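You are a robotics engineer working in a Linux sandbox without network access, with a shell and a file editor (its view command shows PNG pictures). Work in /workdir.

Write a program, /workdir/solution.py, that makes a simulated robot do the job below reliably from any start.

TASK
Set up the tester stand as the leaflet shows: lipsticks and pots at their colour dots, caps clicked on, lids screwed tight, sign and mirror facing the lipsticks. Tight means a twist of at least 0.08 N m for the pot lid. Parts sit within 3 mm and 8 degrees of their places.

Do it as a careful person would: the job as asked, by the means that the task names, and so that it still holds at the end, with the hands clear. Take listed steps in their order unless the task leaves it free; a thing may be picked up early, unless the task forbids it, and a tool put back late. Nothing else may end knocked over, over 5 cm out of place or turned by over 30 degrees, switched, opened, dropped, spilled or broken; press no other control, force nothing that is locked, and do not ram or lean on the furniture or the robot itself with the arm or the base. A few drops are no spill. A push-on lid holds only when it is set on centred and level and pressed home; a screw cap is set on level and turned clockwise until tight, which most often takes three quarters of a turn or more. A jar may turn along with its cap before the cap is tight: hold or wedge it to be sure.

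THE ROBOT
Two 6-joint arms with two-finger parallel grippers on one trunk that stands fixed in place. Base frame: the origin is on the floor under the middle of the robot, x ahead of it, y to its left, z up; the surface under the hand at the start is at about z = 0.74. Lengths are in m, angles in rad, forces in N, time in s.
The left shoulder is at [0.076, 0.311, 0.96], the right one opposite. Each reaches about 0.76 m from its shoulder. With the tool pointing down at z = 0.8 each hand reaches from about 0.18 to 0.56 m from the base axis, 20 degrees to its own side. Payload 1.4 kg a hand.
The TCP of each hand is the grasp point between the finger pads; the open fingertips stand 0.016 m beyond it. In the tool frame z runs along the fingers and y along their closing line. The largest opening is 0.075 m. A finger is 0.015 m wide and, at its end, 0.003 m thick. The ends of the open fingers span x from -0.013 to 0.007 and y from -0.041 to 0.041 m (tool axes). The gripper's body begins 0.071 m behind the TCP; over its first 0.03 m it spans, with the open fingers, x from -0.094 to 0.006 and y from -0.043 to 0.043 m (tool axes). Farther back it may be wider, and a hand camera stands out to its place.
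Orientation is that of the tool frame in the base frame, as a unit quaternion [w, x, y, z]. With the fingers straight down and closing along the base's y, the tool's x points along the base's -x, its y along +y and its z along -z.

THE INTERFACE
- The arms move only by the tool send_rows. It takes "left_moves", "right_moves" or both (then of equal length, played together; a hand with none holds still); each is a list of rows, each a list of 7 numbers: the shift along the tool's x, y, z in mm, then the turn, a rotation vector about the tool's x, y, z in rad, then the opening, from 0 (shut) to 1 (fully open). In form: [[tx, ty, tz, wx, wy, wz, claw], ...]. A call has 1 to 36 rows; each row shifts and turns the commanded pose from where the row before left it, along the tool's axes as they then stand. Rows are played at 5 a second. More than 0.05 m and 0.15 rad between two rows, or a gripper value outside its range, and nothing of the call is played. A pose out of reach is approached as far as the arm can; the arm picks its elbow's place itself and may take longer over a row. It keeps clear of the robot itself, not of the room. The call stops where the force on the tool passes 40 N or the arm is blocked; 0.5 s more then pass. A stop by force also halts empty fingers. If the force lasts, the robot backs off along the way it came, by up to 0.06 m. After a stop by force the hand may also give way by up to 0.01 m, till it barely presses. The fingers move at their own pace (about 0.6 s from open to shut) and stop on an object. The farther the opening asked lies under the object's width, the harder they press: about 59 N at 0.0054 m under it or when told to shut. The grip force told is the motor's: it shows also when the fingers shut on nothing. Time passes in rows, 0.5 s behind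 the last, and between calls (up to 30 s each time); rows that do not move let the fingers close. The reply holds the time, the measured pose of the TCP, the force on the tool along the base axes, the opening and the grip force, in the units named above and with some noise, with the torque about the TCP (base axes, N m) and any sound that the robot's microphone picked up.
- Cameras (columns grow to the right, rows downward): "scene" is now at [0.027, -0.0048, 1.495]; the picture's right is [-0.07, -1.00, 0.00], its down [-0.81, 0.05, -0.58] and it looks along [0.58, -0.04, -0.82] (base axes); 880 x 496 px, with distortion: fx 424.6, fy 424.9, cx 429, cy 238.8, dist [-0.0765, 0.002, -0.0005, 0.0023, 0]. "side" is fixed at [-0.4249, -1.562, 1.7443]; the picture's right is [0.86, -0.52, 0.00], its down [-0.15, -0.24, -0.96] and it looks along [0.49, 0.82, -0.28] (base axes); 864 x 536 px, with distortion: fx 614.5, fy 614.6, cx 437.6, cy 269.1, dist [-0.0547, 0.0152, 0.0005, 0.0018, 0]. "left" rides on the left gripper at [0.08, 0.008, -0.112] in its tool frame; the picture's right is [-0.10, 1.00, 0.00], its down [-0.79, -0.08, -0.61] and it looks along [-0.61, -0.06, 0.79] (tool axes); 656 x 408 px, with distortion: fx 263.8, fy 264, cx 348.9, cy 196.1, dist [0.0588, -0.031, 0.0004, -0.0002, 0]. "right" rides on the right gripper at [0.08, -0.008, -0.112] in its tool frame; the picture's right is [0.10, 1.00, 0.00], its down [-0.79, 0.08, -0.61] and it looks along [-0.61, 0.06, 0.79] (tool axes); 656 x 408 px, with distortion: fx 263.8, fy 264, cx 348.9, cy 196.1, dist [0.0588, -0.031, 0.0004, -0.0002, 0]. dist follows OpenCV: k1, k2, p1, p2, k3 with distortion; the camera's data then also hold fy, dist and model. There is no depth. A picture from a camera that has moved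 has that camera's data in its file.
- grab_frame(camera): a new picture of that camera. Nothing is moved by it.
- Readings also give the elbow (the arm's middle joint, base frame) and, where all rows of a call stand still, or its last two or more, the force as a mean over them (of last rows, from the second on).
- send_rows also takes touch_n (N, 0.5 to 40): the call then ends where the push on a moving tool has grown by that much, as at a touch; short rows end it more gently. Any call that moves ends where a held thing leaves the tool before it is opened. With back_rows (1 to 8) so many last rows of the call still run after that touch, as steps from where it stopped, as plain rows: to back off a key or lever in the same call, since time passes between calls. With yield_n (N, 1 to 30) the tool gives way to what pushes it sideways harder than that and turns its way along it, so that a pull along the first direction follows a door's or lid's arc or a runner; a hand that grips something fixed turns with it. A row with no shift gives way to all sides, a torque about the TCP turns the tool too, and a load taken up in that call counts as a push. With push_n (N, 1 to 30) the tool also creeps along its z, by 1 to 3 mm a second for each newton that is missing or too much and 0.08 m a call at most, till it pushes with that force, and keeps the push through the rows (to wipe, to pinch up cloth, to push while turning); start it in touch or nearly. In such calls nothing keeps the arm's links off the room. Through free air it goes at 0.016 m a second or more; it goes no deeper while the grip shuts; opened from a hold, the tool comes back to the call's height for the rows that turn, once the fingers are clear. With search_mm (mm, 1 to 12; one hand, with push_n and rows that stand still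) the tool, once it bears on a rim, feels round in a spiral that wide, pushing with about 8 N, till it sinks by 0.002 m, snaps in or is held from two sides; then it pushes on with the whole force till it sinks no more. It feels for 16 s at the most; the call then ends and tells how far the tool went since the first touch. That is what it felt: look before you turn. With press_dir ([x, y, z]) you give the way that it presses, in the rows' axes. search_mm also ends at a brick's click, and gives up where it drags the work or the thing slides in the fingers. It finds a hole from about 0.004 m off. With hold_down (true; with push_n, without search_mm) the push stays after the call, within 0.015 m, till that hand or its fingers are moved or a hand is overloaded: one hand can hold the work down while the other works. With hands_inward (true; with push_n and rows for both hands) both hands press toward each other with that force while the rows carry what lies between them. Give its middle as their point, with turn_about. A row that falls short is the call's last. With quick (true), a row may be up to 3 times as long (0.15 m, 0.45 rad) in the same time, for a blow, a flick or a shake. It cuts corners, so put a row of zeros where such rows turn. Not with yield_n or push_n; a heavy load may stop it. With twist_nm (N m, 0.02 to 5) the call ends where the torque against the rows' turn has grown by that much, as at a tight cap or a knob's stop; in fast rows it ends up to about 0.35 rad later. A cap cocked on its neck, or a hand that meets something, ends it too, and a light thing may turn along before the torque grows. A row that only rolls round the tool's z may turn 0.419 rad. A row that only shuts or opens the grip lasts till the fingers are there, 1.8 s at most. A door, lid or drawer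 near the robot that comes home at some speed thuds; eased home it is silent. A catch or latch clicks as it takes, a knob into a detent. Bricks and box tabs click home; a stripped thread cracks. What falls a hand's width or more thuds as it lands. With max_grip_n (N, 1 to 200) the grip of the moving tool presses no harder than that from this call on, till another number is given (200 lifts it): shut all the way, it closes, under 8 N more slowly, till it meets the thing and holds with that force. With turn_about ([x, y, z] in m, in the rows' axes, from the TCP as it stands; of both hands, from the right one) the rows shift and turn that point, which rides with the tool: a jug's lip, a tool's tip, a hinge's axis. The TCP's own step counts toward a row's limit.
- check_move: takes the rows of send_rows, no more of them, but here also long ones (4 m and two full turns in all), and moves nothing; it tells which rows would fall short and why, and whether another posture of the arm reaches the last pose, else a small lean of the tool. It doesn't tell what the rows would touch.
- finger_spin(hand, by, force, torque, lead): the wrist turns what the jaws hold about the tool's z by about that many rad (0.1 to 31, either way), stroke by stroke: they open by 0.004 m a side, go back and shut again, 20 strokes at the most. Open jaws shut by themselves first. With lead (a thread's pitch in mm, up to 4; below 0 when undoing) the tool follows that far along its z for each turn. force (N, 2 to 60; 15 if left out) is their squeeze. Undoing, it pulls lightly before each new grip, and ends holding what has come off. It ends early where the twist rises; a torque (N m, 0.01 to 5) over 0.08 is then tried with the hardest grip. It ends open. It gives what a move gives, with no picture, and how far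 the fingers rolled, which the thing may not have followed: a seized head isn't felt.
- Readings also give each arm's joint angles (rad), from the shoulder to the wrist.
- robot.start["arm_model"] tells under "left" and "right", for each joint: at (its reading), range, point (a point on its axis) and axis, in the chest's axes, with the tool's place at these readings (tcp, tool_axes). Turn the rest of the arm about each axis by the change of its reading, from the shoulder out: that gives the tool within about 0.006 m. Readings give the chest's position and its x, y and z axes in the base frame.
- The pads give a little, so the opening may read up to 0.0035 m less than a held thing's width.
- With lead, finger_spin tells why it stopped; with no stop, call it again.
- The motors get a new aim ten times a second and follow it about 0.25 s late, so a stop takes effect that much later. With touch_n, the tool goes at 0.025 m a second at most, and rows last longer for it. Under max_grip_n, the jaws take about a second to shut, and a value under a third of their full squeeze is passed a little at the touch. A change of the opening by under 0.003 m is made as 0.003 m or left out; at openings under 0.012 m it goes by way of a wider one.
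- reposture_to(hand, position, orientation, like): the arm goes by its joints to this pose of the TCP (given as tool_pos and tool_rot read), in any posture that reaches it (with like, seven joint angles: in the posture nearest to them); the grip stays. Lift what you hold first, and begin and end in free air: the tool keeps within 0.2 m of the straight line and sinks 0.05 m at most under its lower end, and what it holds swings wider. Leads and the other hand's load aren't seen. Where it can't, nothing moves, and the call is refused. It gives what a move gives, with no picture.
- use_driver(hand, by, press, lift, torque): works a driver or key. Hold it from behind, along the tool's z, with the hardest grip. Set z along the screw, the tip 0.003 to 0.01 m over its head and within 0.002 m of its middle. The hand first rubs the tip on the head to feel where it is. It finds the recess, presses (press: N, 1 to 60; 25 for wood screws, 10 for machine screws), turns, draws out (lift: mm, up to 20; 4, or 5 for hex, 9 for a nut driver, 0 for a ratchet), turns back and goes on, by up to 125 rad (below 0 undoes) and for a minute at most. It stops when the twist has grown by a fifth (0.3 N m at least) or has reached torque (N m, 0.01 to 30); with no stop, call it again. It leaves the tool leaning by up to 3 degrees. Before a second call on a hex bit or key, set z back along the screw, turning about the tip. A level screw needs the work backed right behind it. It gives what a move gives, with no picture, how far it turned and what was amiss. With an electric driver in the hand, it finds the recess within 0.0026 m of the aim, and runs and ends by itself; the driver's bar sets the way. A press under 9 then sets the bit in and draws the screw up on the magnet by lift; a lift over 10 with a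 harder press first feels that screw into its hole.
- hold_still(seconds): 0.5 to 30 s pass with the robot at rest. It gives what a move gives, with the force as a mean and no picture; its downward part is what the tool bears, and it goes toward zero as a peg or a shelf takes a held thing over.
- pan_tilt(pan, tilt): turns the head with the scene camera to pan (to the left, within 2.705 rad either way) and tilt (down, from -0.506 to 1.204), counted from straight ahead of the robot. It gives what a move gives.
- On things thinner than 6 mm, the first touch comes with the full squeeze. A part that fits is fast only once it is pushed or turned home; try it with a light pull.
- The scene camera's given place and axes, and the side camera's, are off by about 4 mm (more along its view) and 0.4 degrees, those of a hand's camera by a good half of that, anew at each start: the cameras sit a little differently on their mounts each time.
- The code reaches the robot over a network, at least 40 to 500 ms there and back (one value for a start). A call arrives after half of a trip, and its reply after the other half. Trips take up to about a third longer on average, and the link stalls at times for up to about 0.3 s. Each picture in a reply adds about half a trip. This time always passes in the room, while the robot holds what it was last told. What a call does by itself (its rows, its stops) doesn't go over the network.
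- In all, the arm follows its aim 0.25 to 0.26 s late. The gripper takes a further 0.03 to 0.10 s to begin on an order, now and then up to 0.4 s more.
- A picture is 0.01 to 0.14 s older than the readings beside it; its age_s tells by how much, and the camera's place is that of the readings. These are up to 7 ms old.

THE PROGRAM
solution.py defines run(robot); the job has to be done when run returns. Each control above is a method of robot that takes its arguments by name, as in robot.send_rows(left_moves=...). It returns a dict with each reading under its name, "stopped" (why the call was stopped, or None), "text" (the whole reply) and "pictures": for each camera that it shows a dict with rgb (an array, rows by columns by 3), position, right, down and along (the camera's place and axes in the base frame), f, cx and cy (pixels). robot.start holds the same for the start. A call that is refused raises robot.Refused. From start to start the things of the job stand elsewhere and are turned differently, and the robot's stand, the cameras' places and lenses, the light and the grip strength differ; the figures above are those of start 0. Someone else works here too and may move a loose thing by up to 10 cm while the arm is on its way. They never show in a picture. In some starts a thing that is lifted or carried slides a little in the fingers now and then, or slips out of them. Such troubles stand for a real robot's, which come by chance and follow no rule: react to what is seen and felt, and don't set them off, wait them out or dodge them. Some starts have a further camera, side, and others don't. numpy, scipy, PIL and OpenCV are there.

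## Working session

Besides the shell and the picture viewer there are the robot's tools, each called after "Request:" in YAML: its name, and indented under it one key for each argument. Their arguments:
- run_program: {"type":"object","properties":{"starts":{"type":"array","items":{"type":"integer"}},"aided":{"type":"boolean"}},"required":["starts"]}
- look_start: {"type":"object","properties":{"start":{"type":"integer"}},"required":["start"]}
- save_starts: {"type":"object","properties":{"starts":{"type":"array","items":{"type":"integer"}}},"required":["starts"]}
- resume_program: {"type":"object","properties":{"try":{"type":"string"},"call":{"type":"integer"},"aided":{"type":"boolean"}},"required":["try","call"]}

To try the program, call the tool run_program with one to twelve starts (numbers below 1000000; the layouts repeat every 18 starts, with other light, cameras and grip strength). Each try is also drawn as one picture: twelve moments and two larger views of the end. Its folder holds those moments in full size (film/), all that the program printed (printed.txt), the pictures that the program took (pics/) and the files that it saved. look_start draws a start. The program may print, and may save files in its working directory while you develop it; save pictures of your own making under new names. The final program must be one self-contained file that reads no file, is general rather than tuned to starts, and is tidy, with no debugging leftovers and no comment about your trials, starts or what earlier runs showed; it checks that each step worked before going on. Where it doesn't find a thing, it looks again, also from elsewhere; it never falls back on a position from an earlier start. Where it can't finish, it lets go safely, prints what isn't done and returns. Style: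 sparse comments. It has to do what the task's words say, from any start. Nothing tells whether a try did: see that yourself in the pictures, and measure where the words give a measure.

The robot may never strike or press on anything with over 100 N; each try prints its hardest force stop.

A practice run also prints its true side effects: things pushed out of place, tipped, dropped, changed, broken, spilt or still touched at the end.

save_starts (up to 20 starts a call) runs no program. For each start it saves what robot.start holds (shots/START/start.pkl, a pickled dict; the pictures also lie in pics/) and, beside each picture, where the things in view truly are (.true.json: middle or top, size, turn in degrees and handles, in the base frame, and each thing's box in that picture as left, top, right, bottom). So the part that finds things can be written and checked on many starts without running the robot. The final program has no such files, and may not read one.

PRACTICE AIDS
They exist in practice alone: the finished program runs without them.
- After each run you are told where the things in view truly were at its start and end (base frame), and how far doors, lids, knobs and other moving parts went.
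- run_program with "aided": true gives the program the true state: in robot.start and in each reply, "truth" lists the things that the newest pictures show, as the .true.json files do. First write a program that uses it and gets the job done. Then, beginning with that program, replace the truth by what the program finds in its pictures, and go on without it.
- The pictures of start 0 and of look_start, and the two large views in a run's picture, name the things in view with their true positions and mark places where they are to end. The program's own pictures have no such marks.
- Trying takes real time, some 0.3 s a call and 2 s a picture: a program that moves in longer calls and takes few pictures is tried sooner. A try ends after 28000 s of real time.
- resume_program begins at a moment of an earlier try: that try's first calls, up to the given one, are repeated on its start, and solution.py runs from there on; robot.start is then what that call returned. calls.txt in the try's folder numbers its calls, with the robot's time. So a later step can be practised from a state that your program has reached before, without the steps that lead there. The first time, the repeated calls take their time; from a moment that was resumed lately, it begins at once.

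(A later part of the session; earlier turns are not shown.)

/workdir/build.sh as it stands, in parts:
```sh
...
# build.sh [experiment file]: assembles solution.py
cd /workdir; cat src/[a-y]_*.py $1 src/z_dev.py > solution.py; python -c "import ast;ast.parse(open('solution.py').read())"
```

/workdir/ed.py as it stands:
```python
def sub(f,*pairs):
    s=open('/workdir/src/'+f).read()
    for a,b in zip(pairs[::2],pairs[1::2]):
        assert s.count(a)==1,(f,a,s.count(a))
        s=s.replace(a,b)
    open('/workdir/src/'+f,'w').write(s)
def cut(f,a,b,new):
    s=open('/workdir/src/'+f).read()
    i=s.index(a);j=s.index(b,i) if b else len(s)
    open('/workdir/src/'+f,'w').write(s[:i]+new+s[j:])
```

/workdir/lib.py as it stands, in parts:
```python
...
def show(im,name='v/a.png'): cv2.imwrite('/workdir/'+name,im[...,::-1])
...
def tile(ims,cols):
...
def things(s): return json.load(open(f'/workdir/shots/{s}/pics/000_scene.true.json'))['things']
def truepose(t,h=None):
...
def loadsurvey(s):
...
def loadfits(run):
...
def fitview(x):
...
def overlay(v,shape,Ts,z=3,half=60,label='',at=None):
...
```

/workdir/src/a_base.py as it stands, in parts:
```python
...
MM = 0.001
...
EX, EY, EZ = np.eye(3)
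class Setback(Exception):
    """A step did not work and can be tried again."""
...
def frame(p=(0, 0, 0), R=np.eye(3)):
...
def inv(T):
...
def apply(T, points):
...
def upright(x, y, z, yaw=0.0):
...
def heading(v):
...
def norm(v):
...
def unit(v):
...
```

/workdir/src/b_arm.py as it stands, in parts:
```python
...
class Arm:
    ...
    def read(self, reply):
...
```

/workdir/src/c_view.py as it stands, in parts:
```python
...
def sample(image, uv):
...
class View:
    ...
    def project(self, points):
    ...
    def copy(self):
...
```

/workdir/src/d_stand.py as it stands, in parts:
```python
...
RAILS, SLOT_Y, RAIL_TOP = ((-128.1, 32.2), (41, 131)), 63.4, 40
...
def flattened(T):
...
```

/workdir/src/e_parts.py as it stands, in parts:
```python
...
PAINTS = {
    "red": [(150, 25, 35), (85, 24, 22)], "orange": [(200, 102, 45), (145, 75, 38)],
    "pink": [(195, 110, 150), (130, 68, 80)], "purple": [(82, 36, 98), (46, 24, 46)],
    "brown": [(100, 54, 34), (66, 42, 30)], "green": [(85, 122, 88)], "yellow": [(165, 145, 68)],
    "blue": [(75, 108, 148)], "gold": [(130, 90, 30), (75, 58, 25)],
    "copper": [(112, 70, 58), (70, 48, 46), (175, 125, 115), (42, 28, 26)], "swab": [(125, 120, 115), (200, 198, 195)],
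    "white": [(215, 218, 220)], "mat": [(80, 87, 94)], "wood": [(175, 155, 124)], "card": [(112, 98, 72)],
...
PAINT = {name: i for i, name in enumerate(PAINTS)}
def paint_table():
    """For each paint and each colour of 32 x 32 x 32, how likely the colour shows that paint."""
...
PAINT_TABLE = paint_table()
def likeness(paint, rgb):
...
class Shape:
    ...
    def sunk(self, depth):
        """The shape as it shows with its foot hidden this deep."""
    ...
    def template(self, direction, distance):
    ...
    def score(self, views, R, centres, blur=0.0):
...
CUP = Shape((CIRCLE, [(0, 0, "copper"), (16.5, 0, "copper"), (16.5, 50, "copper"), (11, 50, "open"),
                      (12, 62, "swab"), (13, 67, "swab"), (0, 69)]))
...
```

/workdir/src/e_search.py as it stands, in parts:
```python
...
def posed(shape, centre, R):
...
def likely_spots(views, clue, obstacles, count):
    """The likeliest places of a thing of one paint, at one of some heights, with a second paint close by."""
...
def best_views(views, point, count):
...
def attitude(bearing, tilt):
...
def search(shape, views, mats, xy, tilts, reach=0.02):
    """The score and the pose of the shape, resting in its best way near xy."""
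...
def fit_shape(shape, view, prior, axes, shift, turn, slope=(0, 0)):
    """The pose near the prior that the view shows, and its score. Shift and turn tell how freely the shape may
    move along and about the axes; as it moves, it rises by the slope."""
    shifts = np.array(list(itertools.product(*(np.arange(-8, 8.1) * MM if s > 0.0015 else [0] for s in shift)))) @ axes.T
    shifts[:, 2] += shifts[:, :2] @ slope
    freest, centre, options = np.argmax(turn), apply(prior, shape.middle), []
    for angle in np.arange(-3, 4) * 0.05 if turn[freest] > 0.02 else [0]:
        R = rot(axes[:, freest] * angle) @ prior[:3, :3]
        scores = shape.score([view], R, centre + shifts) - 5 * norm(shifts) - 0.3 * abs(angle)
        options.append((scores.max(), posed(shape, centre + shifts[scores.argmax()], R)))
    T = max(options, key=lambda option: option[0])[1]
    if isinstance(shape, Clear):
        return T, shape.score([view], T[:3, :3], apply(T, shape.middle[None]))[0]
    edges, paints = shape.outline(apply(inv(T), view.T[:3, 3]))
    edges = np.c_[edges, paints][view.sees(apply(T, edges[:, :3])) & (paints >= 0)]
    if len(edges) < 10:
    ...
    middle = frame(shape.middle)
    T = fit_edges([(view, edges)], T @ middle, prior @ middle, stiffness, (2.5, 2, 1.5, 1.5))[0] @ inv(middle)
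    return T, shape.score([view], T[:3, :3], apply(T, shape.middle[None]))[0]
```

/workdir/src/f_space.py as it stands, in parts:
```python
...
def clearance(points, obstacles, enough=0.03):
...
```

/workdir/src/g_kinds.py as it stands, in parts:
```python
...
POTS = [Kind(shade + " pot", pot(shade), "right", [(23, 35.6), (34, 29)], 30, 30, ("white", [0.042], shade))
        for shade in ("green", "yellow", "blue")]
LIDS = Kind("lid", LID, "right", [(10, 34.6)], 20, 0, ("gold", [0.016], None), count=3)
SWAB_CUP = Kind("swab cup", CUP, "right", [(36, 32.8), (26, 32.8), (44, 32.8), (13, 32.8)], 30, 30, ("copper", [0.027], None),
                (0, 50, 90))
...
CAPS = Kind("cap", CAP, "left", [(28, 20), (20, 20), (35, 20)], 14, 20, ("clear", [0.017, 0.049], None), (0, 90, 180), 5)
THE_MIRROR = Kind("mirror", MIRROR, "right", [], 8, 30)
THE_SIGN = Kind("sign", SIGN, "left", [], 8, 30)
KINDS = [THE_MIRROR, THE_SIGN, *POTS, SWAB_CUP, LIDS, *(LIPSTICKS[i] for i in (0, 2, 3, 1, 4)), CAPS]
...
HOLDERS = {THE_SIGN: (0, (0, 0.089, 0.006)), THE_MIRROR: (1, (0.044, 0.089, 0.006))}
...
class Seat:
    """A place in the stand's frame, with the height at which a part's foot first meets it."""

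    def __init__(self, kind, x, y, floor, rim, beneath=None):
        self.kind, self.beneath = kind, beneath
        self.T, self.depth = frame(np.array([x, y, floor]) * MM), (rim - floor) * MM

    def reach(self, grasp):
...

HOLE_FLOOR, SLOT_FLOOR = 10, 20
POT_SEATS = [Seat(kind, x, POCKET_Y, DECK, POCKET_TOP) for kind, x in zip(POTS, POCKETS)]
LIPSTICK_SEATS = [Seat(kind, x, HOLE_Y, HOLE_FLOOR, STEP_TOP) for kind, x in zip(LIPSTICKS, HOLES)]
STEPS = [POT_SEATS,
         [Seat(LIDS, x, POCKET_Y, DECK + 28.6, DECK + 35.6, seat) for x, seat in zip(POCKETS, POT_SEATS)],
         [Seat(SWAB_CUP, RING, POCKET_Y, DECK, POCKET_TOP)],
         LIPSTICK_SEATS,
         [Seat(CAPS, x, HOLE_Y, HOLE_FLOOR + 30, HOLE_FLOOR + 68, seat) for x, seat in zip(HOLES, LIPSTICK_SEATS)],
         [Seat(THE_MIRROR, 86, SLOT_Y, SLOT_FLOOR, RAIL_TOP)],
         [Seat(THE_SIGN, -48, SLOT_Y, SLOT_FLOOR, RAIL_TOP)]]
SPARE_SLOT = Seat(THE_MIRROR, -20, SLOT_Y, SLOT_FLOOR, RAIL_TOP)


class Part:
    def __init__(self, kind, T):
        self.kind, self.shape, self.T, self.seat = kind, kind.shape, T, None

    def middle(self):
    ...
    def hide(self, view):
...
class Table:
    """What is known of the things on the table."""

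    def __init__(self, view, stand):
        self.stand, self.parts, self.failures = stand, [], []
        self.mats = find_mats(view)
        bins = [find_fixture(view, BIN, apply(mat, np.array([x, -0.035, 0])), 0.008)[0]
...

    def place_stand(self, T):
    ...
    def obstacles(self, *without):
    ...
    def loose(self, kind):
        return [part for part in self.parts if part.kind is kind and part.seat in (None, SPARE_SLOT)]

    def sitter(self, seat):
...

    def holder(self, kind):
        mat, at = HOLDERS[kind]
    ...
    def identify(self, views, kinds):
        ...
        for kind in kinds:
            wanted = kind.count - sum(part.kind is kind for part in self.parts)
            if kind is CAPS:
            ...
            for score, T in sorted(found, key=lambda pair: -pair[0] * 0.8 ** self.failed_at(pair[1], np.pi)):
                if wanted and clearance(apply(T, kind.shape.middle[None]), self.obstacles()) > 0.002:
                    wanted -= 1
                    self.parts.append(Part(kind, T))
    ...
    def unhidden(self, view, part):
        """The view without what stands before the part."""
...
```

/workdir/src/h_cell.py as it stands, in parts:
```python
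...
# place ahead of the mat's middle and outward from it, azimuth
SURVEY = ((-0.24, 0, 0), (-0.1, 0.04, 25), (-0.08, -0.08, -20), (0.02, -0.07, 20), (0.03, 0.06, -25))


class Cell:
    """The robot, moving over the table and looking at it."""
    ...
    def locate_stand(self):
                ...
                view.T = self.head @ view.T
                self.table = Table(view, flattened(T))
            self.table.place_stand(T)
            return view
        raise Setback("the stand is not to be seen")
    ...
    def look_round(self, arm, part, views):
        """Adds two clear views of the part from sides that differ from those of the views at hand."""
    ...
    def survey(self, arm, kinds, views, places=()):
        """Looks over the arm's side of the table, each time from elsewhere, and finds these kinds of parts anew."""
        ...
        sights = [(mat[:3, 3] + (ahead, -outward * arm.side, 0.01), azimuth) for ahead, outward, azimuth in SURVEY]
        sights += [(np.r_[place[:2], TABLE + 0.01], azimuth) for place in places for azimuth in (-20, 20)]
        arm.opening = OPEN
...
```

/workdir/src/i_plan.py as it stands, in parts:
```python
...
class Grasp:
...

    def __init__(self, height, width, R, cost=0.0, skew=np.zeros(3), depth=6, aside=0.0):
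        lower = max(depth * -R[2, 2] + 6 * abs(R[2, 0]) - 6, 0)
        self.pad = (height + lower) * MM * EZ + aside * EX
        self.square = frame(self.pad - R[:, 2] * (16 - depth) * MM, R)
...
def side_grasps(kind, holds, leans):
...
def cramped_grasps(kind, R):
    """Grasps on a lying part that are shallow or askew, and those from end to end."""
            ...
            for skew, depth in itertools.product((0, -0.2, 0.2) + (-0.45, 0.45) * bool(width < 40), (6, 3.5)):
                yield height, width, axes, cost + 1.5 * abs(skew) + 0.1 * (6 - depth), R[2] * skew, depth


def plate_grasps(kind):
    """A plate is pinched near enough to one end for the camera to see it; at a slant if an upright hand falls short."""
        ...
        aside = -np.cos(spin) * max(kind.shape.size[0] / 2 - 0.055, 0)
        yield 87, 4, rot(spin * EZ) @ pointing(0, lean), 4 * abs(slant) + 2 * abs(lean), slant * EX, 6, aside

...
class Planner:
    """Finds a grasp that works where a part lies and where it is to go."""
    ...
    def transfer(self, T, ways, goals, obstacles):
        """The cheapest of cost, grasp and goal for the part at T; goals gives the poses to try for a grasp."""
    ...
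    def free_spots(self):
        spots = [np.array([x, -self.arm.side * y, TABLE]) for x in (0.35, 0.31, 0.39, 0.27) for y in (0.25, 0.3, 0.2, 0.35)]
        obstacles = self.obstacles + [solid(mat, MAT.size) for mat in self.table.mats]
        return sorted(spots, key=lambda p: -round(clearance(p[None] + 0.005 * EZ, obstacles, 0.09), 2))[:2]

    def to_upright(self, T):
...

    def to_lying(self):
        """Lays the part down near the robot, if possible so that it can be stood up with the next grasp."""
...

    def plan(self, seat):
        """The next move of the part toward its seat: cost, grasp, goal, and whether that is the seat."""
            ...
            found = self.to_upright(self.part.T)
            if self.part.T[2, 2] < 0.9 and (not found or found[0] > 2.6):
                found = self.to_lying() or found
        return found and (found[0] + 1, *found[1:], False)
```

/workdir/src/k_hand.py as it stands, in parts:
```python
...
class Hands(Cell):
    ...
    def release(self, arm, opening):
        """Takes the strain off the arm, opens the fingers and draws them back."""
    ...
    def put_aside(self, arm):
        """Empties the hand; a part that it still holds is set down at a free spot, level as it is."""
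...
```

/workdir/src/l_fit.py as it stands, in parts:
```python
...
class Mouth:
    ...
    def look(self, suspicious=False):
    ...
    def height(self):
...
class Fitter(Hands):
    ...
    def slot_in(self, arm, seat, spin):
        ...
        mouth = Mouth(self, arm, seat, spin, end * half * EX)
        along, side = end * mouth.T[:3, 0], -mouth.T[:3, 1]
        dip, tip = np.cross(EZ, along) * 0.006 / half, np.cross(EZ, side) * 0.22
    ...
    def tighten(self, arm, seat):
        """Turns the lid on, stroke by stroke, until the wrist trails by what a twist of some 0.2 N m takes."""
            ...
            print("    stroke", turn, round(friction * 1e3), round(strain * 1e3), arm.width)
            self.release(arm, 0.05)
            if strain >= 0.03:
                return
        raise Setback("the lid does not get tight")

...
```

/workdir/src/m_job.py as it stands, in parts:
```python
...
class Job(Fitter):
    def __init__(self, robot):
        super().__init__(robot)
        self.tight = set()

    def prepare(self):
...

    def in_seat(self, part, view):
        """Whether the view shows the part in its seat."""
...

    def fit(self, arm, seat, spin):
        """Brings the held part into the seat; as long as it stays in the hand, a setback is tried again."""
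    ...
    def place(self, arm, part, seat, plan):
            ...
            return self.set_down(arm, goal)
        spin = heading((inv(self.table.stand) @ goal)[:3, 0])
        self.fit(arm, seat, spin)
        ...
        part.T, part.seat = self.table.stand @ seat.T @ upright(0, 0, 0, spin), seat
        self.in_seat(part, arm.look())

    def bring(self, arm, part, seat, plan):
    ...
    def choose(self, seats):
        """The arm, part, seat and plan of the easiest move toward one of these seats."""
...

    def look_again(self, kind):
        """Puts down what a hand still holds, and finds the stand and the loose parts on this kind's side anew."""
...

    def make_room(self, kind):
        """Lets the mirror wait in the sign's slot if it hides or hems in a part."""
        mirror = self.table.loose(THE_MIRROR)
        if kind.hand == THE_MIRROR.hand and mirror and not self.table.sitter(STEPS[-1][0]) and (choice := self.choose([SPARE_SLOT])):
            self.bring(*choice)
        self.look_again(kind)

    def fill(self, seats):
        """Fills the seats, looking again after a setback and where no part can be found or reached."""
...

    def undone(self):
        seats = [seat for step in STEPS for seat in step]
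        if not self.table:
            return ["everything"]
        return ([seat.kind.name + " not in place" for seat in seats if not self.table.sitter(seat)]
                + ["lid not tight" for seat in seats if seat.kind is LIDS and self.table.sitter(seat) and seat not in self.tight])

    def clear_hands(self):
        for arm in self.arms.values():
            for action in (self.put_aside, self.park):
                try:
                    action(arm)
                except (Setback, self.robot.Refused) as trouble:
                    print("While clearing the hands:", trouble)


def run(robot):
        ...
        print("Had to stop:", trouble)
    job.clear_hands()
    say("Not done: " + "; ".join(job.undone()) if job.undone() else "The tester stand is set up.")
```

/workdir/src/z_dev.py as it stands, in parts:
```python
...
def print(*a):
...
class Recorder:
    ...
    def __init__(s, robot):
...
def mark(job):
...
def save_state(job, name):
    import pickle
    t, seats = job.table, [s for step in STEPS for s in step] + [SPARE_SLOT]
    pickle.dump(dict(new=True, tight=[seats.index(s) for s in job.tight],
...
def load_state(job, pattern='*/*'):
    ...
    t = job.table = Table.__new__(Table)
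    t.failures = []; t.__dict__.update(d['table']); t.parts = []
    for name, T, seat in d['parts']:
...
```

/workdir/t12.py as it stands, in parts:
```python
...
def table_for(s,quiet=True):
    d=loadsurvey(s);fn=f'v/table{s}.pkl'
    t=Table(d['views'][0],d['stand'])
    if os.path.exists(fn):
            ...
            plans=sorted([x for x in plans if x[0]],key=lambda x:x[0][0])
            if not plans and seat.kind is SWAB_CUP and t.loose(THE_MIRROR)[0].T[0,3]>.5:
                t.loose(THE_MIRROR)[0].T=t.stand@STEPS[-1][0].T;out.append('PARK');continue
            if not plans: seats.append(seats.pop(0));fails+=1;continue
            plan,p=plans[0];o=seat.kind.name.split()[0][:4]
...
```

```bash
cd /workdir; cat > p1.py <<'E'
from ed import *
cut('i_plan.py','    def to_lying','    def plan','''    def lying_poses(self):
        """Poses in which the part may be laid down near the robot, and whether it can be stood up from there."""
        shape, known = self.kind.shape, self.table.handy
        for spot, turn in itertools.product(self.free_spots(), (120, -120, 180, 100, -100, 145, -145, 60, -60, 25, -25)):
            R = attitude(heading(spot - self.arm.base) + np.radians(turn), np.pi / 2)
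            T, key = posed(shape, spot + shape.height(R) * EZ, R), (*shape.size, *spot, turn)
            if key not in known:
                known[key] = abs(turn) > 90 and bool(self.to_upright(T))
            yield T, known[key]

    def to_lying(self):
        plain = list(side_grasps(self.kind, self.kind.holds, [*range(-140, -49, 10), *range(50, 141, 10)]))
        for wanted, ways in itertools.product((True, False), (plain, list(cramped_grasps(self.kind, self.part.T[:3, :3])))):
            poses = [T for T, handy in self.lying_poses() if handy == wanted]
            found = self.transfer(self.part.T, ways, lambda grasp: [T @ upright(0, 0, 0, -heading(grasp.square[:3, 2])) for T in poses],
                                  self.obstacles)
            if found:
                return found[0] + 1.5 * (not wanted), *found[1:]
        return None

''')
sub('i_plan.py','for y in (0.25, 0.3, 0.2, 0.35)]','for y in (0.3, 0.25, 0.35, 0.2, 0.41)]',
'''        return sorted(spots, key=lambda p: -round(clearance(p[None] + 0.005 * EZ, obstacles, 0.09), 2))[:2]''',
'''        return sorted(spots, key=lambda p: -round(clearance(p[None] + 0.005 * EZ, obstacles, 0.075), 2))[:3]''',
'''            if self.part.T[2, 2] < 0.9 and (not found or found[0] > 2.6):
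                found = self.to_lying() or found
''','''            if self.part.T[2, 2] < 0.9 and (not found or found[0] > 2.6):
                lying = self.to_lying()
                found = lying if not found or lying and lying[0] < found[0] and self.part.T[0, 3] > 0.42 else found
''')
sub('g_kinds.py','self.stand, self.parts, self.failures = stand, [], []','self.stand, self.parts, self.failures, self.handy = stand, [], [], {}',
'''    def __init__(self, kind, x, y, floor, rim, beneath=None):
        self.kind, self.beneath = kind, beneath
        self.T, self.depth = frame(np.array([x, y, floor]) * MM), (rim - floor) * MM
''','''    def __init__(self, kind, x, y, floor, rim, beneath=None, turn=0.0):
        self.kind, self.beneath = kind, beneath
        self.T, self.depth = upright(x * MM, y * MM, floor * MM, turn), (rim - floor) * MM
''',
'''         [Seat(THE_MIRROR, 86, SLOT_Y, SLOT_FLOOR, RAIL_TOP)],
         [Seat(THE_SIGN, -48, SLOT_Y, SLOT_FLOOR, RAIL_TOP)]]
SPARE_SLOT = Seat(THE_MIRROR, -20, SLOT_Y, SLOT_FLOOR, RAIL_TOP)
''','''         *([Seat(kind, x, SLOT_Y, SLOT_FLOOR, RAIL_TOP)] for kind, x in SLOTS.items())]
BACK_TO_FRONT = [Seat(kind, x, SLOT_Y, SLOT_FLOOR, RAIL_TOP, turn=np.pi) for kind, x in SLOTS.items()]
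''',
'HOLE_FLOOR, SLOT_FLOOR = 10, 20\n','HOLE_FLOOR, SLOT_FLOOR, SLOTS = 10, 20, {THE_MIRROR: 86, THE_SIGN: -48}\n',
'part.seat in (None, SPARE_SLOT)','part.seat in (None, *BACK_TO_FRONT)')
sub('l_fit.py','along, side = end * mouth.T[:3, 0], -mouth.T[:3, 1]','along, side = end * mouth.T[:3, 0], -self.table.stand[:3, 1]')
cut('m_job.py','    def make_room','    def fill','''    def make_room(self, kind):
        """The plate on this side may hide or hem in a part, so it waits in its slot, back to front."""
        seats = [seat for seat in BACK_TO_FRONT if seat.kind.hand == kind.hand and not self.table.sitter(seat)]
        if seats and kind not in HOLDERS and (choice := self.choose(seats)):
            self.bring(*choice)
        self.look_again(kind)

''')
sub('m_job.py','spin = heading((inv(self.table.stand) @ goal)[:3, 0])','spin = heading((inv(self.table.stand @ seat.T) @ goal)[:3, 0])')
s=open('src/z_dev.py').read().replace('[SPARE_SLOT]','BACK_TO_FRONT').replace('t.failures = [];','t.failures = []; t.handy = {};');open('src/z_dev.py','w').write(s)
s=open('t12.py').read()
s=s.replace("""            if not plans and seat.kind is SWAB_CUP and t.loose(THE_MIRROR)[0].T[0,3]>.5:
                t.loose(THE_MIRROR)[0].T=t.stand@STEPS[-1][0].T;out.append('PARK');continue
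""","""            sp=BACK_TO_FRONT[seat.kind.hand=='left']
            if not plans and seat.kind in (SWAB_CUP,CAPS) and not t.sitter(sp):
                pl=t.loose(sp.kind)[0];x=Planner(t,arm,pl).plan(sp);pl.T=t.stand@sp.T;pl.seat=sp;out.append('PARK'+str(x and round(x[0],1)));continue
""");open('t12.py','w').write(s)
E
python p1.py && ./build.sh && (python t12.py 3 13 10 8 0 5 | grep ">" > o1.txt & python t12.py 17 11 16 14 1 | grep ">" > o2.txt; wait; cat o1.txt o2.txt)
```

```text
> 3 37 swab(130 4.5)(90 1.4)(-50 2.9)(0 0.3) oran(-5 0.8) brow(0 1.7) cap(-90 1.2)(-50 3.9)(0 0.2) cap(100 2.3)(-50 3.3)(0 0.1) cap(-110p11 3.0)(-45 3.7)(0 0.3) cap(-50 3.0)(0 0.6) mirr(0p10 1.6) sign(0p12 1.7)
> 13 36 gree(-5 1.2) lid(30 2.3)(0 0.0) swab(30n 2.2) red(10 1.0) oran(-90 1.2)(55 4.2)(0 0.7) pink(5 0.8) purp(10 0.9) brow(-90 1.2)(55 4.0)(5 1.4) cap(-20 1.4) cap(135E 1.9)(-45 2.9)(0 0.2) cap(135E 2.0)(-50 3.6)(0 0.1) cap(-45 2.8)(0 0.3) cap(-60p11 3.2)(-45 2.8)(0 0.6) mirr(0p24 2.8) sign(0p26 2.9)
> 10 24 lid(0 1.3) swab(30 1.3) red(10 1.0) purp(10 0.9) brow(0 1.7) cap(-90 1.3)(-45 3.3)(0 0.1) cap(100 2.1)(55 3.0)(0 0.0) cap(110 2.3)(55 3.0)(0 0.0) cap(120 3.0)(55 3.0)(0 0.2) PARK2.8 NO:cap mirr(0p20 2.4) NO:sign
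> 8 36 lid(25 2.0)(0 0.0) PARK2.6 swab(130p11 5.5)(55 2.9)(0 0.2) red(15 1.2) pink(80 1.7)(55 3.2)(0 0.5) purp(5 0.8) brow(5 1.4) cap(15 0.6) cap(20 0.8) cap(20 0.9) cap(-110 2.8)(-45 3.3)(0 0.3) cap(120 3.2)(-45 3.0)(0 0.6) sign(0p24 2.7)
> 0 21 lid(35 2.6)(0 0.0) swab(30 1.2) red(10 0.9) purp(5 0.8) brow(5 1.4) cap(15 0.6) cap(-90 1.7)(-45 3.3)(0 0.1) cap(-80 2.2)(-45 3.3)(0 0.1) cap(-100 2.4)(-45 3.3)(0 0.3) cap(-45 3.3)(0 0.9) mirr(0p20 2.5) sign(0p24 2.7)
> 5 27 lid(0 1.0) swab(140p26 6.2)(55 2.9)(0 0.0) pink(5 0.8) purp(15 1.1) brow(5 1.5) cap(20 1.0) cap(-70 2.0)(-45 2.8)(0 0.1) cap(135Ep11 2.3)(-50 3.6)(0 0.1) cap(-45 2.7)(0 0.3) cap(-45 2.8)(0 0.9) mirr(0p24 2.8) sign(0p26 3.0)
> 17 42 swab(130 5.0)(90 1.4)(-50 3.0)(0 0.1) red(5 0.7) oran(-80 2.0)(55 3.3)(0 0.6) purp(5 0.7) brow(0 1.7) cap(5 0.3) cap(20 0.8) cap(-45 2.7)(0 0.0) cap(-45 2.9)(0 0.2) cap(-90p26 3.0)(-45 3.3)(0 0.8) mirr(0p18 2.3) sign(0p20 2.4)
> 11 51 gree(0 1.2) swab(-60p11 3.6)(-45 2.9)(0 0.3) oran(-90 1.4)(55 4.2)(0 0.7) brow(-15 2.4)(0 0.9) cap(10 0.5) cap(-90n 1.5)(-45 4.0)(0 0.1) cap(135E 2.8)(55 4.0)(0 0.5) mirr(0p6 1.2) sign(0p8 1.3)
> 16 28 lid(0 1.6) swab(100 2.4)(55 3.0)(0 0.0) purp(15 1.1) brow(5 1.4) cap(20 1.0) cap(-90 1.3)(-45 3.3)(0 0.2) cap(120 2.5)(-45 3.0)(0 0.1) cap(-45 3.0)(0 0.3) cap(120p11 4.0)(-45 3.0)(0 0.6) mirr(0p20 2.5) sign(0p24 2.8)
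> 14 35 lid(30 2.4)(0 0.0) swab(130 4.8)(55 2.9)(0 0.0) red(10 0.9) oran(-20 1.7) pink(5 0.8) purp(10 0.9) brow(5 1.4) cap(90 2.1)(55 3.0)(0 0.1) cap(-100 2.2)(-45 2.8)(0 0.1) cap(90n 2.2)(55 3.0)(0 0.0) cap(-45 3.0)(0 0.3) cap(135Ep11 3.3)(-45 3.1)(0 0.6) mirr(0p22 2.7) sign(5p26 3.3)
> 1 16 lid(30 2.2)(0 0.0) swab(25 1.0) red(10 0.9) oran(-5 1.0) purp(5 0.8) brow(5 1.4) cap(100 1.7)(55 3.2)(0 0.1) cap(-100 2.2)(-45 3.3)(0 0.2) cap(-45 2.9)(0 0.1) cap(-45 3.0)(0 0.3) cap(55 3.1)(0 0.5) mirr(0p20 2.5) sign(0p26 2.9)
```

```bash
cd /workdir; cat > p1.py <<'E'
from ed import *
sub('g_kinds.py',
'''    def __init__(self, kind, x, y, floor, rim, beneath=None, turn=0.0):
        self.kind, self.beneath = kind, beneath
        self.T, self.depth = upright(x * MM, y * MM, floor * MM, turn), (rim - floor) * MM
''','''    def __init__(self, kind, x, y, floor, rim, beneath=None):
        self.kind, self.beneath = kind, beneath
        self.T, self.depth = frame(np.array([x, y, floor]) * MM), (rim - floor) * MM
''',
'''         *([Seat(kind, x, SLOT_Y, SLOT_FLOOR, RAIL_TOP)] for kind, x in SLOTS.items())]
BACK_TO_FRONT = [Seat(kind, x, SLOT_Y, SLOT_FLOOR, RAIL_TOP, turn=np.pi) for kind, x in SLOTS.items()]
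''','''         [Seat(THE_MIRROR, 86, SLOT_Y, SLOT_FLOOR, RAIL_TOP)],
         [Seat(THE_SIGN, -48, SLOT_Y, SLOT_FLOOR, RAIL_TOP)]]
SPARE_SLOT = Seat(THE_MIRROR, -20, SLOT_Y, SLOT_FLOOR, RAIL_TOP)
''',
'HOLE_FLOOR, SLOT_FLOOR, SLOTS = 10, 20, {THE_MIRROR: 86, THE_SIGN: -48}\n','HOLE_FLOOR, SLOT_FLOOR = 10, 20\n',
'part.seat in (None, *BACK_TO_FRONT)','part.seat in (None, SPARE_SLOT)')
cut('m_job.py','    def make_room','    def fill','''    def make_room(self, kind):
        """The plate on this side may hide or hem in a part, so it goes to the sign's slot ahead of its turn."""
        seats = [SPARE_SLOT, *STEPS[-1]]
        if kind not in HOLDERS and not any(map(self.table.sitter, seats + STEPS[-2])):
            if choice := self.choose([seat for seat in seats if seat.kind.hand == kind.hand]):
                self.bring(*choice)
        self.look_again(kind)

''')
sub('i_plan.py','depth=6, aside=0.0):','depth=6, aside=np.zeros(3)):','* MM * EZ + aside * EX','* MM * EZ + aside',
'slant * EX, 6, aside','slant * EX, 6, aside * EX',
'''                yield height, width, axes, cost + 1.5 * abs(skew) + 0.1 * (6 - depth), R[2] * skew, depth
''','''                yield height, width, axes, cost + 1.5 * abs(skew) + 0.1 * (6 - depth), R[2] * skew, depth
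                if width > 40 and depth < 6:
                    yield height, width, axes, cost + 1.5 * abs(skew) + 0.8, R[2] * skew, depth, R[2] * 0.005
''')
s=open('src/z_dev.py').read().replace('+ BACK_TO_FRONT','+ [SPARE_SLOT]');open('src/z_dev.py','w').write(s)
s=open('t12.py').read()
s=s.replace("sp=BACK_TO_FRONT[seat.kind.hand=='left']","sp=[SPARE_SLOT,STEPS[-1][0]][seat.kind.hand=='left']");open('t12.py','w').write(s)
E
python p1.py && ./build.sh && python t12.py 10 | grep ">"
cat > t.py <<'E'
from lib import *
F=[x for r in ('038_start0','038_start1','038_start2','038_start4','038_start7') for x in loadfits(r) if x['name']=='swab cup' and x['who']=='sharpen']
print(len(F))
def test():
    global PAINT_TABLE
    import lib;lib.PAINT_TABLE=paint_table();out=[]
    for x in F:
        v=fitview(x);T=x['T'];c=apply(T,CUP.middle)
        s=CUP.score([v],T[:3,:3],c+np.array([[0,0,0],[.05,0,0],[0,.05,0],[0,-.05,0],[.008,0,0],[0,.008,0]]));out.append((s[0],s[1:4].max(),s[4:].max()))
    print(np.array(out).T.round(2))
test();PAINTS['copper'].append((112,64,38));test()
E
python t.py
```

```text
> 10 22 lid(0 1.3) swab(30 1.3) red(10 1.0) purp(10 0.9) brow(0 1.7) cap(-90 1.3)(-45 3.3)(0 0.1) cap(100 2.1)(55 3.0)(0 0.0) cap(110 2.3)(55 3.0)(0 0.0) cap(120 3.0)(55 3.0)(0 0.2) cap(135En 3.2)(-50 3.6)(0 0.9) mirr(0p20 2.4) sign(0p26 2.9)
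29
[[0.21 0.24 0.22 0.19 0.14 0.21 0.2  0.14 0.17 0.22 0.2  0.23 0.19 0.17 0.17 0.22 0.22 0.15 0.17 0.21 0.19 0.28 0.3  0.25 0.21 0.32 0.24 0.23 0.29]
 [0.3  0.29 0.16 0.18 0.11 0.15 0.15 0.12 0.11 0.16 0.16 0.17 0.12 0.17 0.11 0.17 0.13 0.13 0.16 0.15 0.14 0.22 0.22 0.2  0.19 0.15 0.22 0.21 0.18]
 [0.17 0.21 0.13 0.12 0.11 0.1  0.13 0.14 0.15 0.11 0.1  0.16 0.11 0.1  0.09 0.1  0.12 0.09 0.11 0.12 0.13 0.22 0.17 0.21 0.18 0.23 0.2  0.18 0.2 ]]
[[0.23 0.25 0.23 0.2  0.17 0.21 0.21 0.16 0.19 0.23 0.22 0.23 0.21 0.18 0.19 0.23 0.24 0.17 0.19 0.22 0.21 0.28 0.3  0.28 0.24 0.32 0.26 0.24 0.29]
 [0.29 0.3  0.16 0.18 0.11 0.15 0.15 0.12 0.11 0.16 0.16 0.17 0.13 0.17 0.11 0.17 0.13 0.13 0.16 0.15 0.13 0.22 0.22 0.21 0.2  0.16 0.22 0.22 0.18]
 [0.18 0.25 0.14 0.14 0.13 0.1  0.13 0.15 0.15 0.11 0.12 0.16 0.12 0.12 0.11 0.1  0.13 0.11 0.12 0.11 0.14 0.22 0.18 0.22 0.2  0.24 0.21 0.19 0.2 ]]
```

```bash
cd /workdir; cat > t.py <<'E'
from lib import *
F=[x for r in ('038_start0','038_start1','038_start2','038_start4','038_start6','038_start7') for x in loadfits(r) if x['name']=='swab cup' and x['who']=='sharpen']
F=[F[i] for i in (0,2,4,21,23,25,27,29)];a=[];b=[]
for x in F:
    v=fitview(x);a.append(overlay(v,CUP,[x['T']],1.1,90))
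    v.rgb=np.uint8(np.dstack([likeness(PAINT[p],v.rgb) for p in ('copper','swab','white')])*255);b.append(overlay(v,CUP,[],1.1,90,at=v.project(apply(x['T'],CUP.middle))))
    v=fitview(x);sp=CUP.template(tuple(np.round(unit(apply(inv(x['T']),v.T[:3,3])-CUP.middle)*16)),-7)
    c=sample(v.rgb,v.project(apply(x['T'],sp[2])));print(c[sp[3]==PAINT['copper']][::3].tolist())
show(tile(a+b,8))
E
python t.py
```

```text
[[23, 13, 10], [37, 24, 19], [32, 19, 15], [28, 18, 18]]
[[61, 56, 56], [94, 68, 65], [66, 48, 45]]
[[83, 52, 33], [52, 34, 27], [76, 54, 51]]
[[36, 28, 30], [69, 56, 51], [107, 80, 74], [73, 52, 45]]
[[83, 49, 30], [40, 35, 28], [59, 40, 34], [116, 90, 84]]
[[36, 25, 24], [128, 118, 118], [93, 66, 61], [79, 57, 53]]
[[77, 48, 33], [71, 55, 46], [72, 53, 49], [92, 66, 58]]
[[76, 46, 28], [123, 102, 96], [62, 49, 41], [35, 20, 15]]
```

View /workdir/v/a.png

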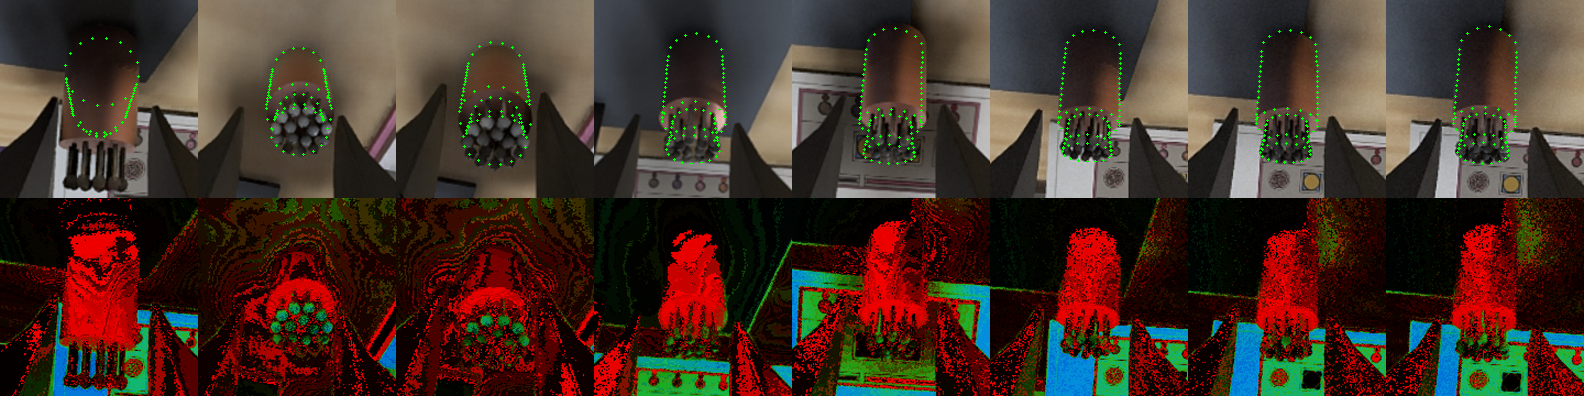

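```bash
cd /workdir; grep "found swab" runs/038_start0/dbg.txt | head -3; cat > t.py <<'E'
from lib import *
import lib
from t12 import table_for
F=[x for r in ('038_start0','038_start1','038_start2','038_start4','038_start7') for x in loadfits(r) if x['name']=='swab cup' and x['who']=='sharpen'][2::3]
V=[(fitview(x),x['T']) for x in F]
S=[(s,table_for(s),loadsurvey(s)['views']) for s in map(int,sys.argv[1:])]
def test(tag):
    lib.PAINT_TABLE=paint_table()
    print(tag,np.array([CUP.score([v],T[:3,:3],apply(T,CUP.middle)[None])[0] for v,T in V]).round(2))
    o=[]
    for s,t,views in S:
        true=np.array([x for x in things(s) if 'cup' in x['name']][0]['centre'])
        keep=[p for p in t.parts if p.kind in POTS or p.kind is THE_MIRROR];parts,t.parts=t.parts,keep
        vs=[v.copy() for v in views[:1]+views[7:]]
        for p in keep:
            for v in vs: p.hide(v)
        f=[search(CUP,vs,t.mats,xy,SWAB_CUP.tilts) for xy in likely_spots(vs,SWAB_CUP.clue,t.obstacles(),4)]
        f=[(sc,norm(apply(T,CUP.middle)-true)) for sc,T in f if T is not None and clearance(apply(T,CUP.middle[None]),t.obstacles())>.002]
        t.parts=parts
        o.append(f"{s}:{max([0]+[a for a,b in f if b<.012]):.2f}/{max([0]+[a for a,b in f if b>.03]):.2f}")
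    print('  ',*o,flush=True)
test('old')
PAINTS['copper'].append((88,54,31));test('tone')
PAINTS['swab'].append((80,75,68));test('swab')
E
(python t.py 0 3 5 8 9 | grep -v found > o1.txt & python t.py 11 13 14 16 17 | grep -v found > o2.txt; wait; cat o1.txt; grep -v "\[" o2.txt)
```

```text
found swab cup 0.5 [ 0.651  -0.295   0.7804] [0. 0. 1.]
found swab cup 0.47 [ 0.336  -0.275   0.7744] [0. 0. 1.]
found swab cup 0.51 [ 0.338  -0.275   0.7744] [0. 0. 1.]
old [0.2  0.19 0.17 0.25 0.19 0.15 0.17 0.22 0.23]
   0:0.47/0.27 3:0.51/0.00 5:0.00/0.43 8:0.49/0.00 9:0.00/0.33
tone [0.21 0.2  0.18 0.25 0.21 0.18 0.19 0.24 0.26]
   0:0.44/0.28 3:0.52/0.00 5:0.35/0.43 8:0.58/0.31 9:0.00/0.31
swab [0.24 0.21 0.2  0.27 0.23 0.2  0.21 0.27 0.3 ]
   0:0.46/0.28 3:0.52/0.00 5:0.36/0.32 8:0.58/0.31 9:0.00/0.34
   11:0.00/0.46 13:0.48/0.43 14:0.58/0.26 16:0.41/0.00 17:0.47/0.24
   11:0.00/0.46 13:0.48/0.43 14:0.59/0.26 16:0.41/0.00 17:0.48/0.24
   11:0.00/0.46 13:0.49/0.43 14:0.58/0.29 16:0.42/0.00 17:0.47/0.25
```

```bash
cd /workdir; cat > t.py <<'E'
from lib import *
from t12 import table_for
ims=[]
for s in (5,11,9):
    t=table_for(s);views=loadsurvey(s)['views'];x=[x for x in things(s) if 'cup' in x['name']][0]
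    print(s,x,[(p.middle(),p.T[:3,2]) for p in t.parts if p.kind is SWAB_CUP])
    T=truepose(x)
    for v in best_views(views[7:],np.array(x['centre']),3): ims.append(overlay(v,CUP,[p.T for p in t.parts if p.kind is SWAB_CUP]+[T],1.2,70,str(s)))
show(tile(ims,9))
E
python t.py
```

```text
5 {'name': 'swab cup', 'centre': [0.73, -0.338, 0.757], 'size': [0.034, 0.034, 0.069], 'yaw': 82.0, 'tilt': 90, 'foot_top_z': [0.733, 0.78], 'box': [537, 60, 556, 93]} [(array([ 0.746 , -0.34  ,  0.7565]), array([ 0.9801, -0.1987,  0.    ]))]
11 {'name': 'swab cup', 'centre': [0.69, -0.353, 0.757], 'size': [0.034, 0.034, 0.069], 'yaw': -88.0, 'tilt': 90, 'foot_top_z': [0.733, 0.78], 'box': [585, 107, 605, 126]} [(array([ 0.667 , -0.353 ,  0.7565]), array([-0.9481, -0.318 ,  0.    ]))]
9 {'name': 'swab cup', 'centre': [0.702, -0.467, 0.774], 'size': [0.034, 0.034, 0.069], 'yaw': 42.0, 'tilt': 0, 'foot_top_z': [0.74, 0.809], 'box': [597, 157, 614, 166]} []
```

View /workdir/v/a.png

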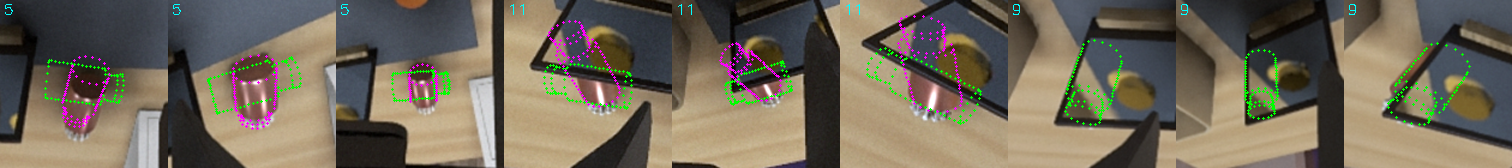

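```bash
cd /workdir; cat > p1.py <<'E'
from ed import *
sub('e_parts.py','(175, 125, 115), (42, 28, 26)], "swab": [(125, 120, 115), (200, 198, 195)],','(175, 125, 115), (42, 28, 26), (88, 54, 31)],\n    "swab": [(125, 120, 115), (200, 198, 195), (80, 75, 68)],')
sub('e_search.py','''(2.5, 2, 1.5, 1.5))[0] @ inv(middle)
    return T, shape.score([view], T[:3, :3], apply(T, shape.middle[None]))[0]''','''(2.5, 2, 1.5, 1.5))[0] @ inv(middle)
    return T, shape.score([view], T[:3, :3], apply(T, shape.middle[None]), 0.0005)[0]''')
sub('g_kinds.py','''    def __init__(self, view, stand):
        self.stand, self.parts, self.failures, self.handy = stand, [], [], {}
''','''    def __init__(self, stand):
        self.stand, self.parts, self.failures, self.handy = stand, [], [], {}

    def see_fixtures(self, view):
''',
'''                if wanted and clearance(apply(T, kind.shape.middle[None]), self.obstacles()) > 0.002:
''','''                if wanted and clearance(apply(T, np.outer((0.3, 0.5, 0.7, 0.9), kind.shape.size * EZ)), self.obstacles()) > 0.002:
''',
'''    def holder(self''','''    def missing(self, kind):
        return kind.count - sum(part.kind is kind for part in self.parts)

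    def holder(self''',
'wanted = kind.count - sum(part.kind is kind for part in self.parts)','wanted = self.missing(kind)')
sub('h_cell.py','''                self.table = Table(view, flattened(T))
            self.table.place_stand(T)
''','''                self.table = Table(flattened(T))
            self.table.place_stand(T)
            self.table.see_fixtures(view)
''',
'''(0.03, 0.06, -25))
''','''(0.03, 0.06, -25))
# further places, ahead of the robot and toward the arm's side
OUTSKIRTS = ((0.26, 0.42), (0.26, 0.17), (0.24, -0.05), (0.36, -0.22), (0.48, -0.02), (0.6, 0.02), (0.72, 0.15), (0.72, 0.35))
''',
'''for place in places for azimuth in (-20, 20)]''','''for place in places for azimuth in (-20, 20)[count % 2:]]''')
cut('m_job.py','    def in_seat','    def fit(','''    def shows_in(self, arm, seat):
        """Whether the hand camera finds the right part in the seat; if not at once, then from elsewhere."""
        part = Part(seat.kind, self.table.stand @ seat.T)
        views = [arm.look()]
        for again in (False, True):
            for view in self.look_round(arm, part, views)[1:] if again else views:
                part.T = self.table.stand @ seat.T
                seen, score = fit_shape(part.shape.sunk(seat.depth), self.table.unhidden(view, part), part.T, np.eye(3),
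                                        (0.0014, 0.0014, 0.01), (0.02, 0.02, 0.02))
                print("seated", part.kind.name, round(score, 2), ((seen - part.T)[:3, 3] * 1e3).round(1), seen[:2, 2].round(3))
                if score > 0.18 and abs((seen - part.T)[2, 3]) < 0.006:
                    return True
        return False

''')
sub('m_job.py','''        self.in_seat(part, arm.look())
''','''        if not seat.beneath and not self.shows_in(arm, seat):
            part.seat = None
            raise Setback("the %s is not in its seat" % part.kind.name)
''')
cut('m_job.py','    def look_again','    def undone','''    def look_again(self, seats):
        """Puts down what a hand still holds, and finds the stand and the loose parts on this side anew."""
        kind, arm = seats[0].kind, self.arms[seats[0].kind.hand]
        places = [hand.held.middle() for hand in self.arms.values() if hand.held]
        if self.troubles > 1 and any(self.table.missing(seat.kind) for seat in seats):
            places += [(x, -y * arm.side) for x, y in OUTSKIRTS]
        for hand in self.arms.values():
            self.put_aside(hand)
        view = self.locate_stand()
        self.survey(arm, [other for other in KINDS if other.hand == kind.hand], [view], places)
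        for seat in seats:
            if self.table.missing(seat.kind) and not seat.beneath and self.shows_in(arm, seat):
                self.table.parts.append(Part(seat.kind, self.table.stand @ seat.T, seat))

    def make_room(self, kind):
        """The plate on this side may hide or hem in a part, so it goes to the sign's slot ahead of its turn."""
        seats = [SPARE_SLOT, *STEPS[-1]]
        if kind not in HOLDERS and not any(map(self.table.sitter, seats + STEPS[-2])):
            if choice := self.choose([seat for seat in seats if seat.kind.hand == kind.hand]):
                self.bring(*choice)

    def open_seats(self, seats):
        return [seat for seat in seats if not self.table.sitter(seat) and (not seat.beneath or self.table.sitter(seat.beneath))]

    def loose_lids(self, seats):
        return [seat for seat in seats if seat.kind is LIDS and self.table.sitter(seat) and seat not in self.tight]

    def fill(self, seats):
        """Fills the seats, looking again after each setback, until troubles pile up without progress."""
        kind, self.troubles = seats[0].kind, 0
        unsure = kind is CAPS
        for _ in range(8 * len(seats) + 12):
            wanted, self.attempt = self.open_seats(seats), None
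            if not wanted and not self.loose_lids(seats) or self.troubles > 10:
                break
            try:
                if unsure:
                    if self.troubles > (2 if kind.hand == THE_MIRROR.hand else 6):
                        self.make_room(kind)
                    self.look_again(wanted or seats)
                    unsure = False
                    mark(self)
                elif lids := self.loose_lids(seats):
                    self.tighten(self.arms[kind.hand], lids[0])
                    self.tight.add(lids[0])
                elif choice := self.choose(wanted):
                    self.bring(*choice)
                    self.troubles = 0 if choice[1].seat else self.troubles + 1
                else:
                    self.troubles += 1
                    raise Setback("no %s is in sight and in reach" % wanted[0].kind.name)
            except Setback as setback:
                print("SETBACK", setback, "call", len(self.robot.log) - 1)
                self.table.failures += [] if self.attempt is None else [self.attempt]
                self.troubles, unsure = self.troubles + 1, True
        self.clear_hands(self.put_aside)

''')
cut('m_job.py','    def undone','def run','''    def undone(self):
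        seats = [seat for step in STEPS for seat in step]
        if not self.table:
            return ["everything"]
        return ([seat.kind.name + " not in place" for seat in seats if not self.table.sitter(seat)]
                + ["lid not tight"] * len(self.loose_lids(seats)))

    def clear_hands(self, *actions):
        for arm, action in itertools.product(self.arms.values(), actions):
            try:
                action(arm)
            except Setback as setback:
                print("While clearing the hands:", setback)


''')
sub('m_job.py','    job.clear_hands()\n','    job.clear_hands(job.put_aside, job.park)\n','        self.tight = set()\n','        self.tight, self.troubles = set(), 0\n')
sub('g_kinds.py','''    def __init__(self, kind, T):
        self.kind, self.shape, self.T, self.seat = kind, kind.shape, T, None''','''    def __init__(self, kind, T, seat=None):
        self.kind, self.shape, self.T, self.seat = kind, kind.shape, T, seat''')
sub('l_fit.py','''            self.release(arm, 0.05)
            if strain >= 0.03:
                return
''','''            gone = arm.width < 0.031
            self.release(arm, 0.05)
            if gone:
                self.table.sitter(seat).seat = None
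                raise Setback("the lid is not on its pot")
            if strain >= 0.03:
                return
''')
s=open('t12.py').read().replace("t=Table(d['views'][0],d['stand'])","t=Table(d['stand']);t.see_fixtures(d['views'][0])");open('t12.py','w').write(s)
E
python p1.py && ./build.sh && grep -n "class Floor" -A12 src/d_stand.py | head -30
```

```text
82:class Floor:
83-    """A grid over the table on which pictures are laid flat."""
84-
85-    def __init__(self, cell, x=(0.16, 0.82), y=(-0.66, 0.58)):
86-        self.cell = cell
87-        self.xy = np.dstack(np.meshgrid(np.arange(*x, cell), np.arange(*y, cell), indexing="ij"))
88-
89-    def pixels(self, view, z):
90-        return view.project(np.dstack([self.xy, np.full(self.xy.shape[:2], z)]))
91-
92-    def best(self, image, shape, radius, yaws, allowed):
93-        """Score, x, y and yaw of the best match for each yaw; shape gives the template from its own x and y."""
94-        grid = np.arange(-int(radius / self.cell), int(radius / self.cell) + 1) * self.cell
```

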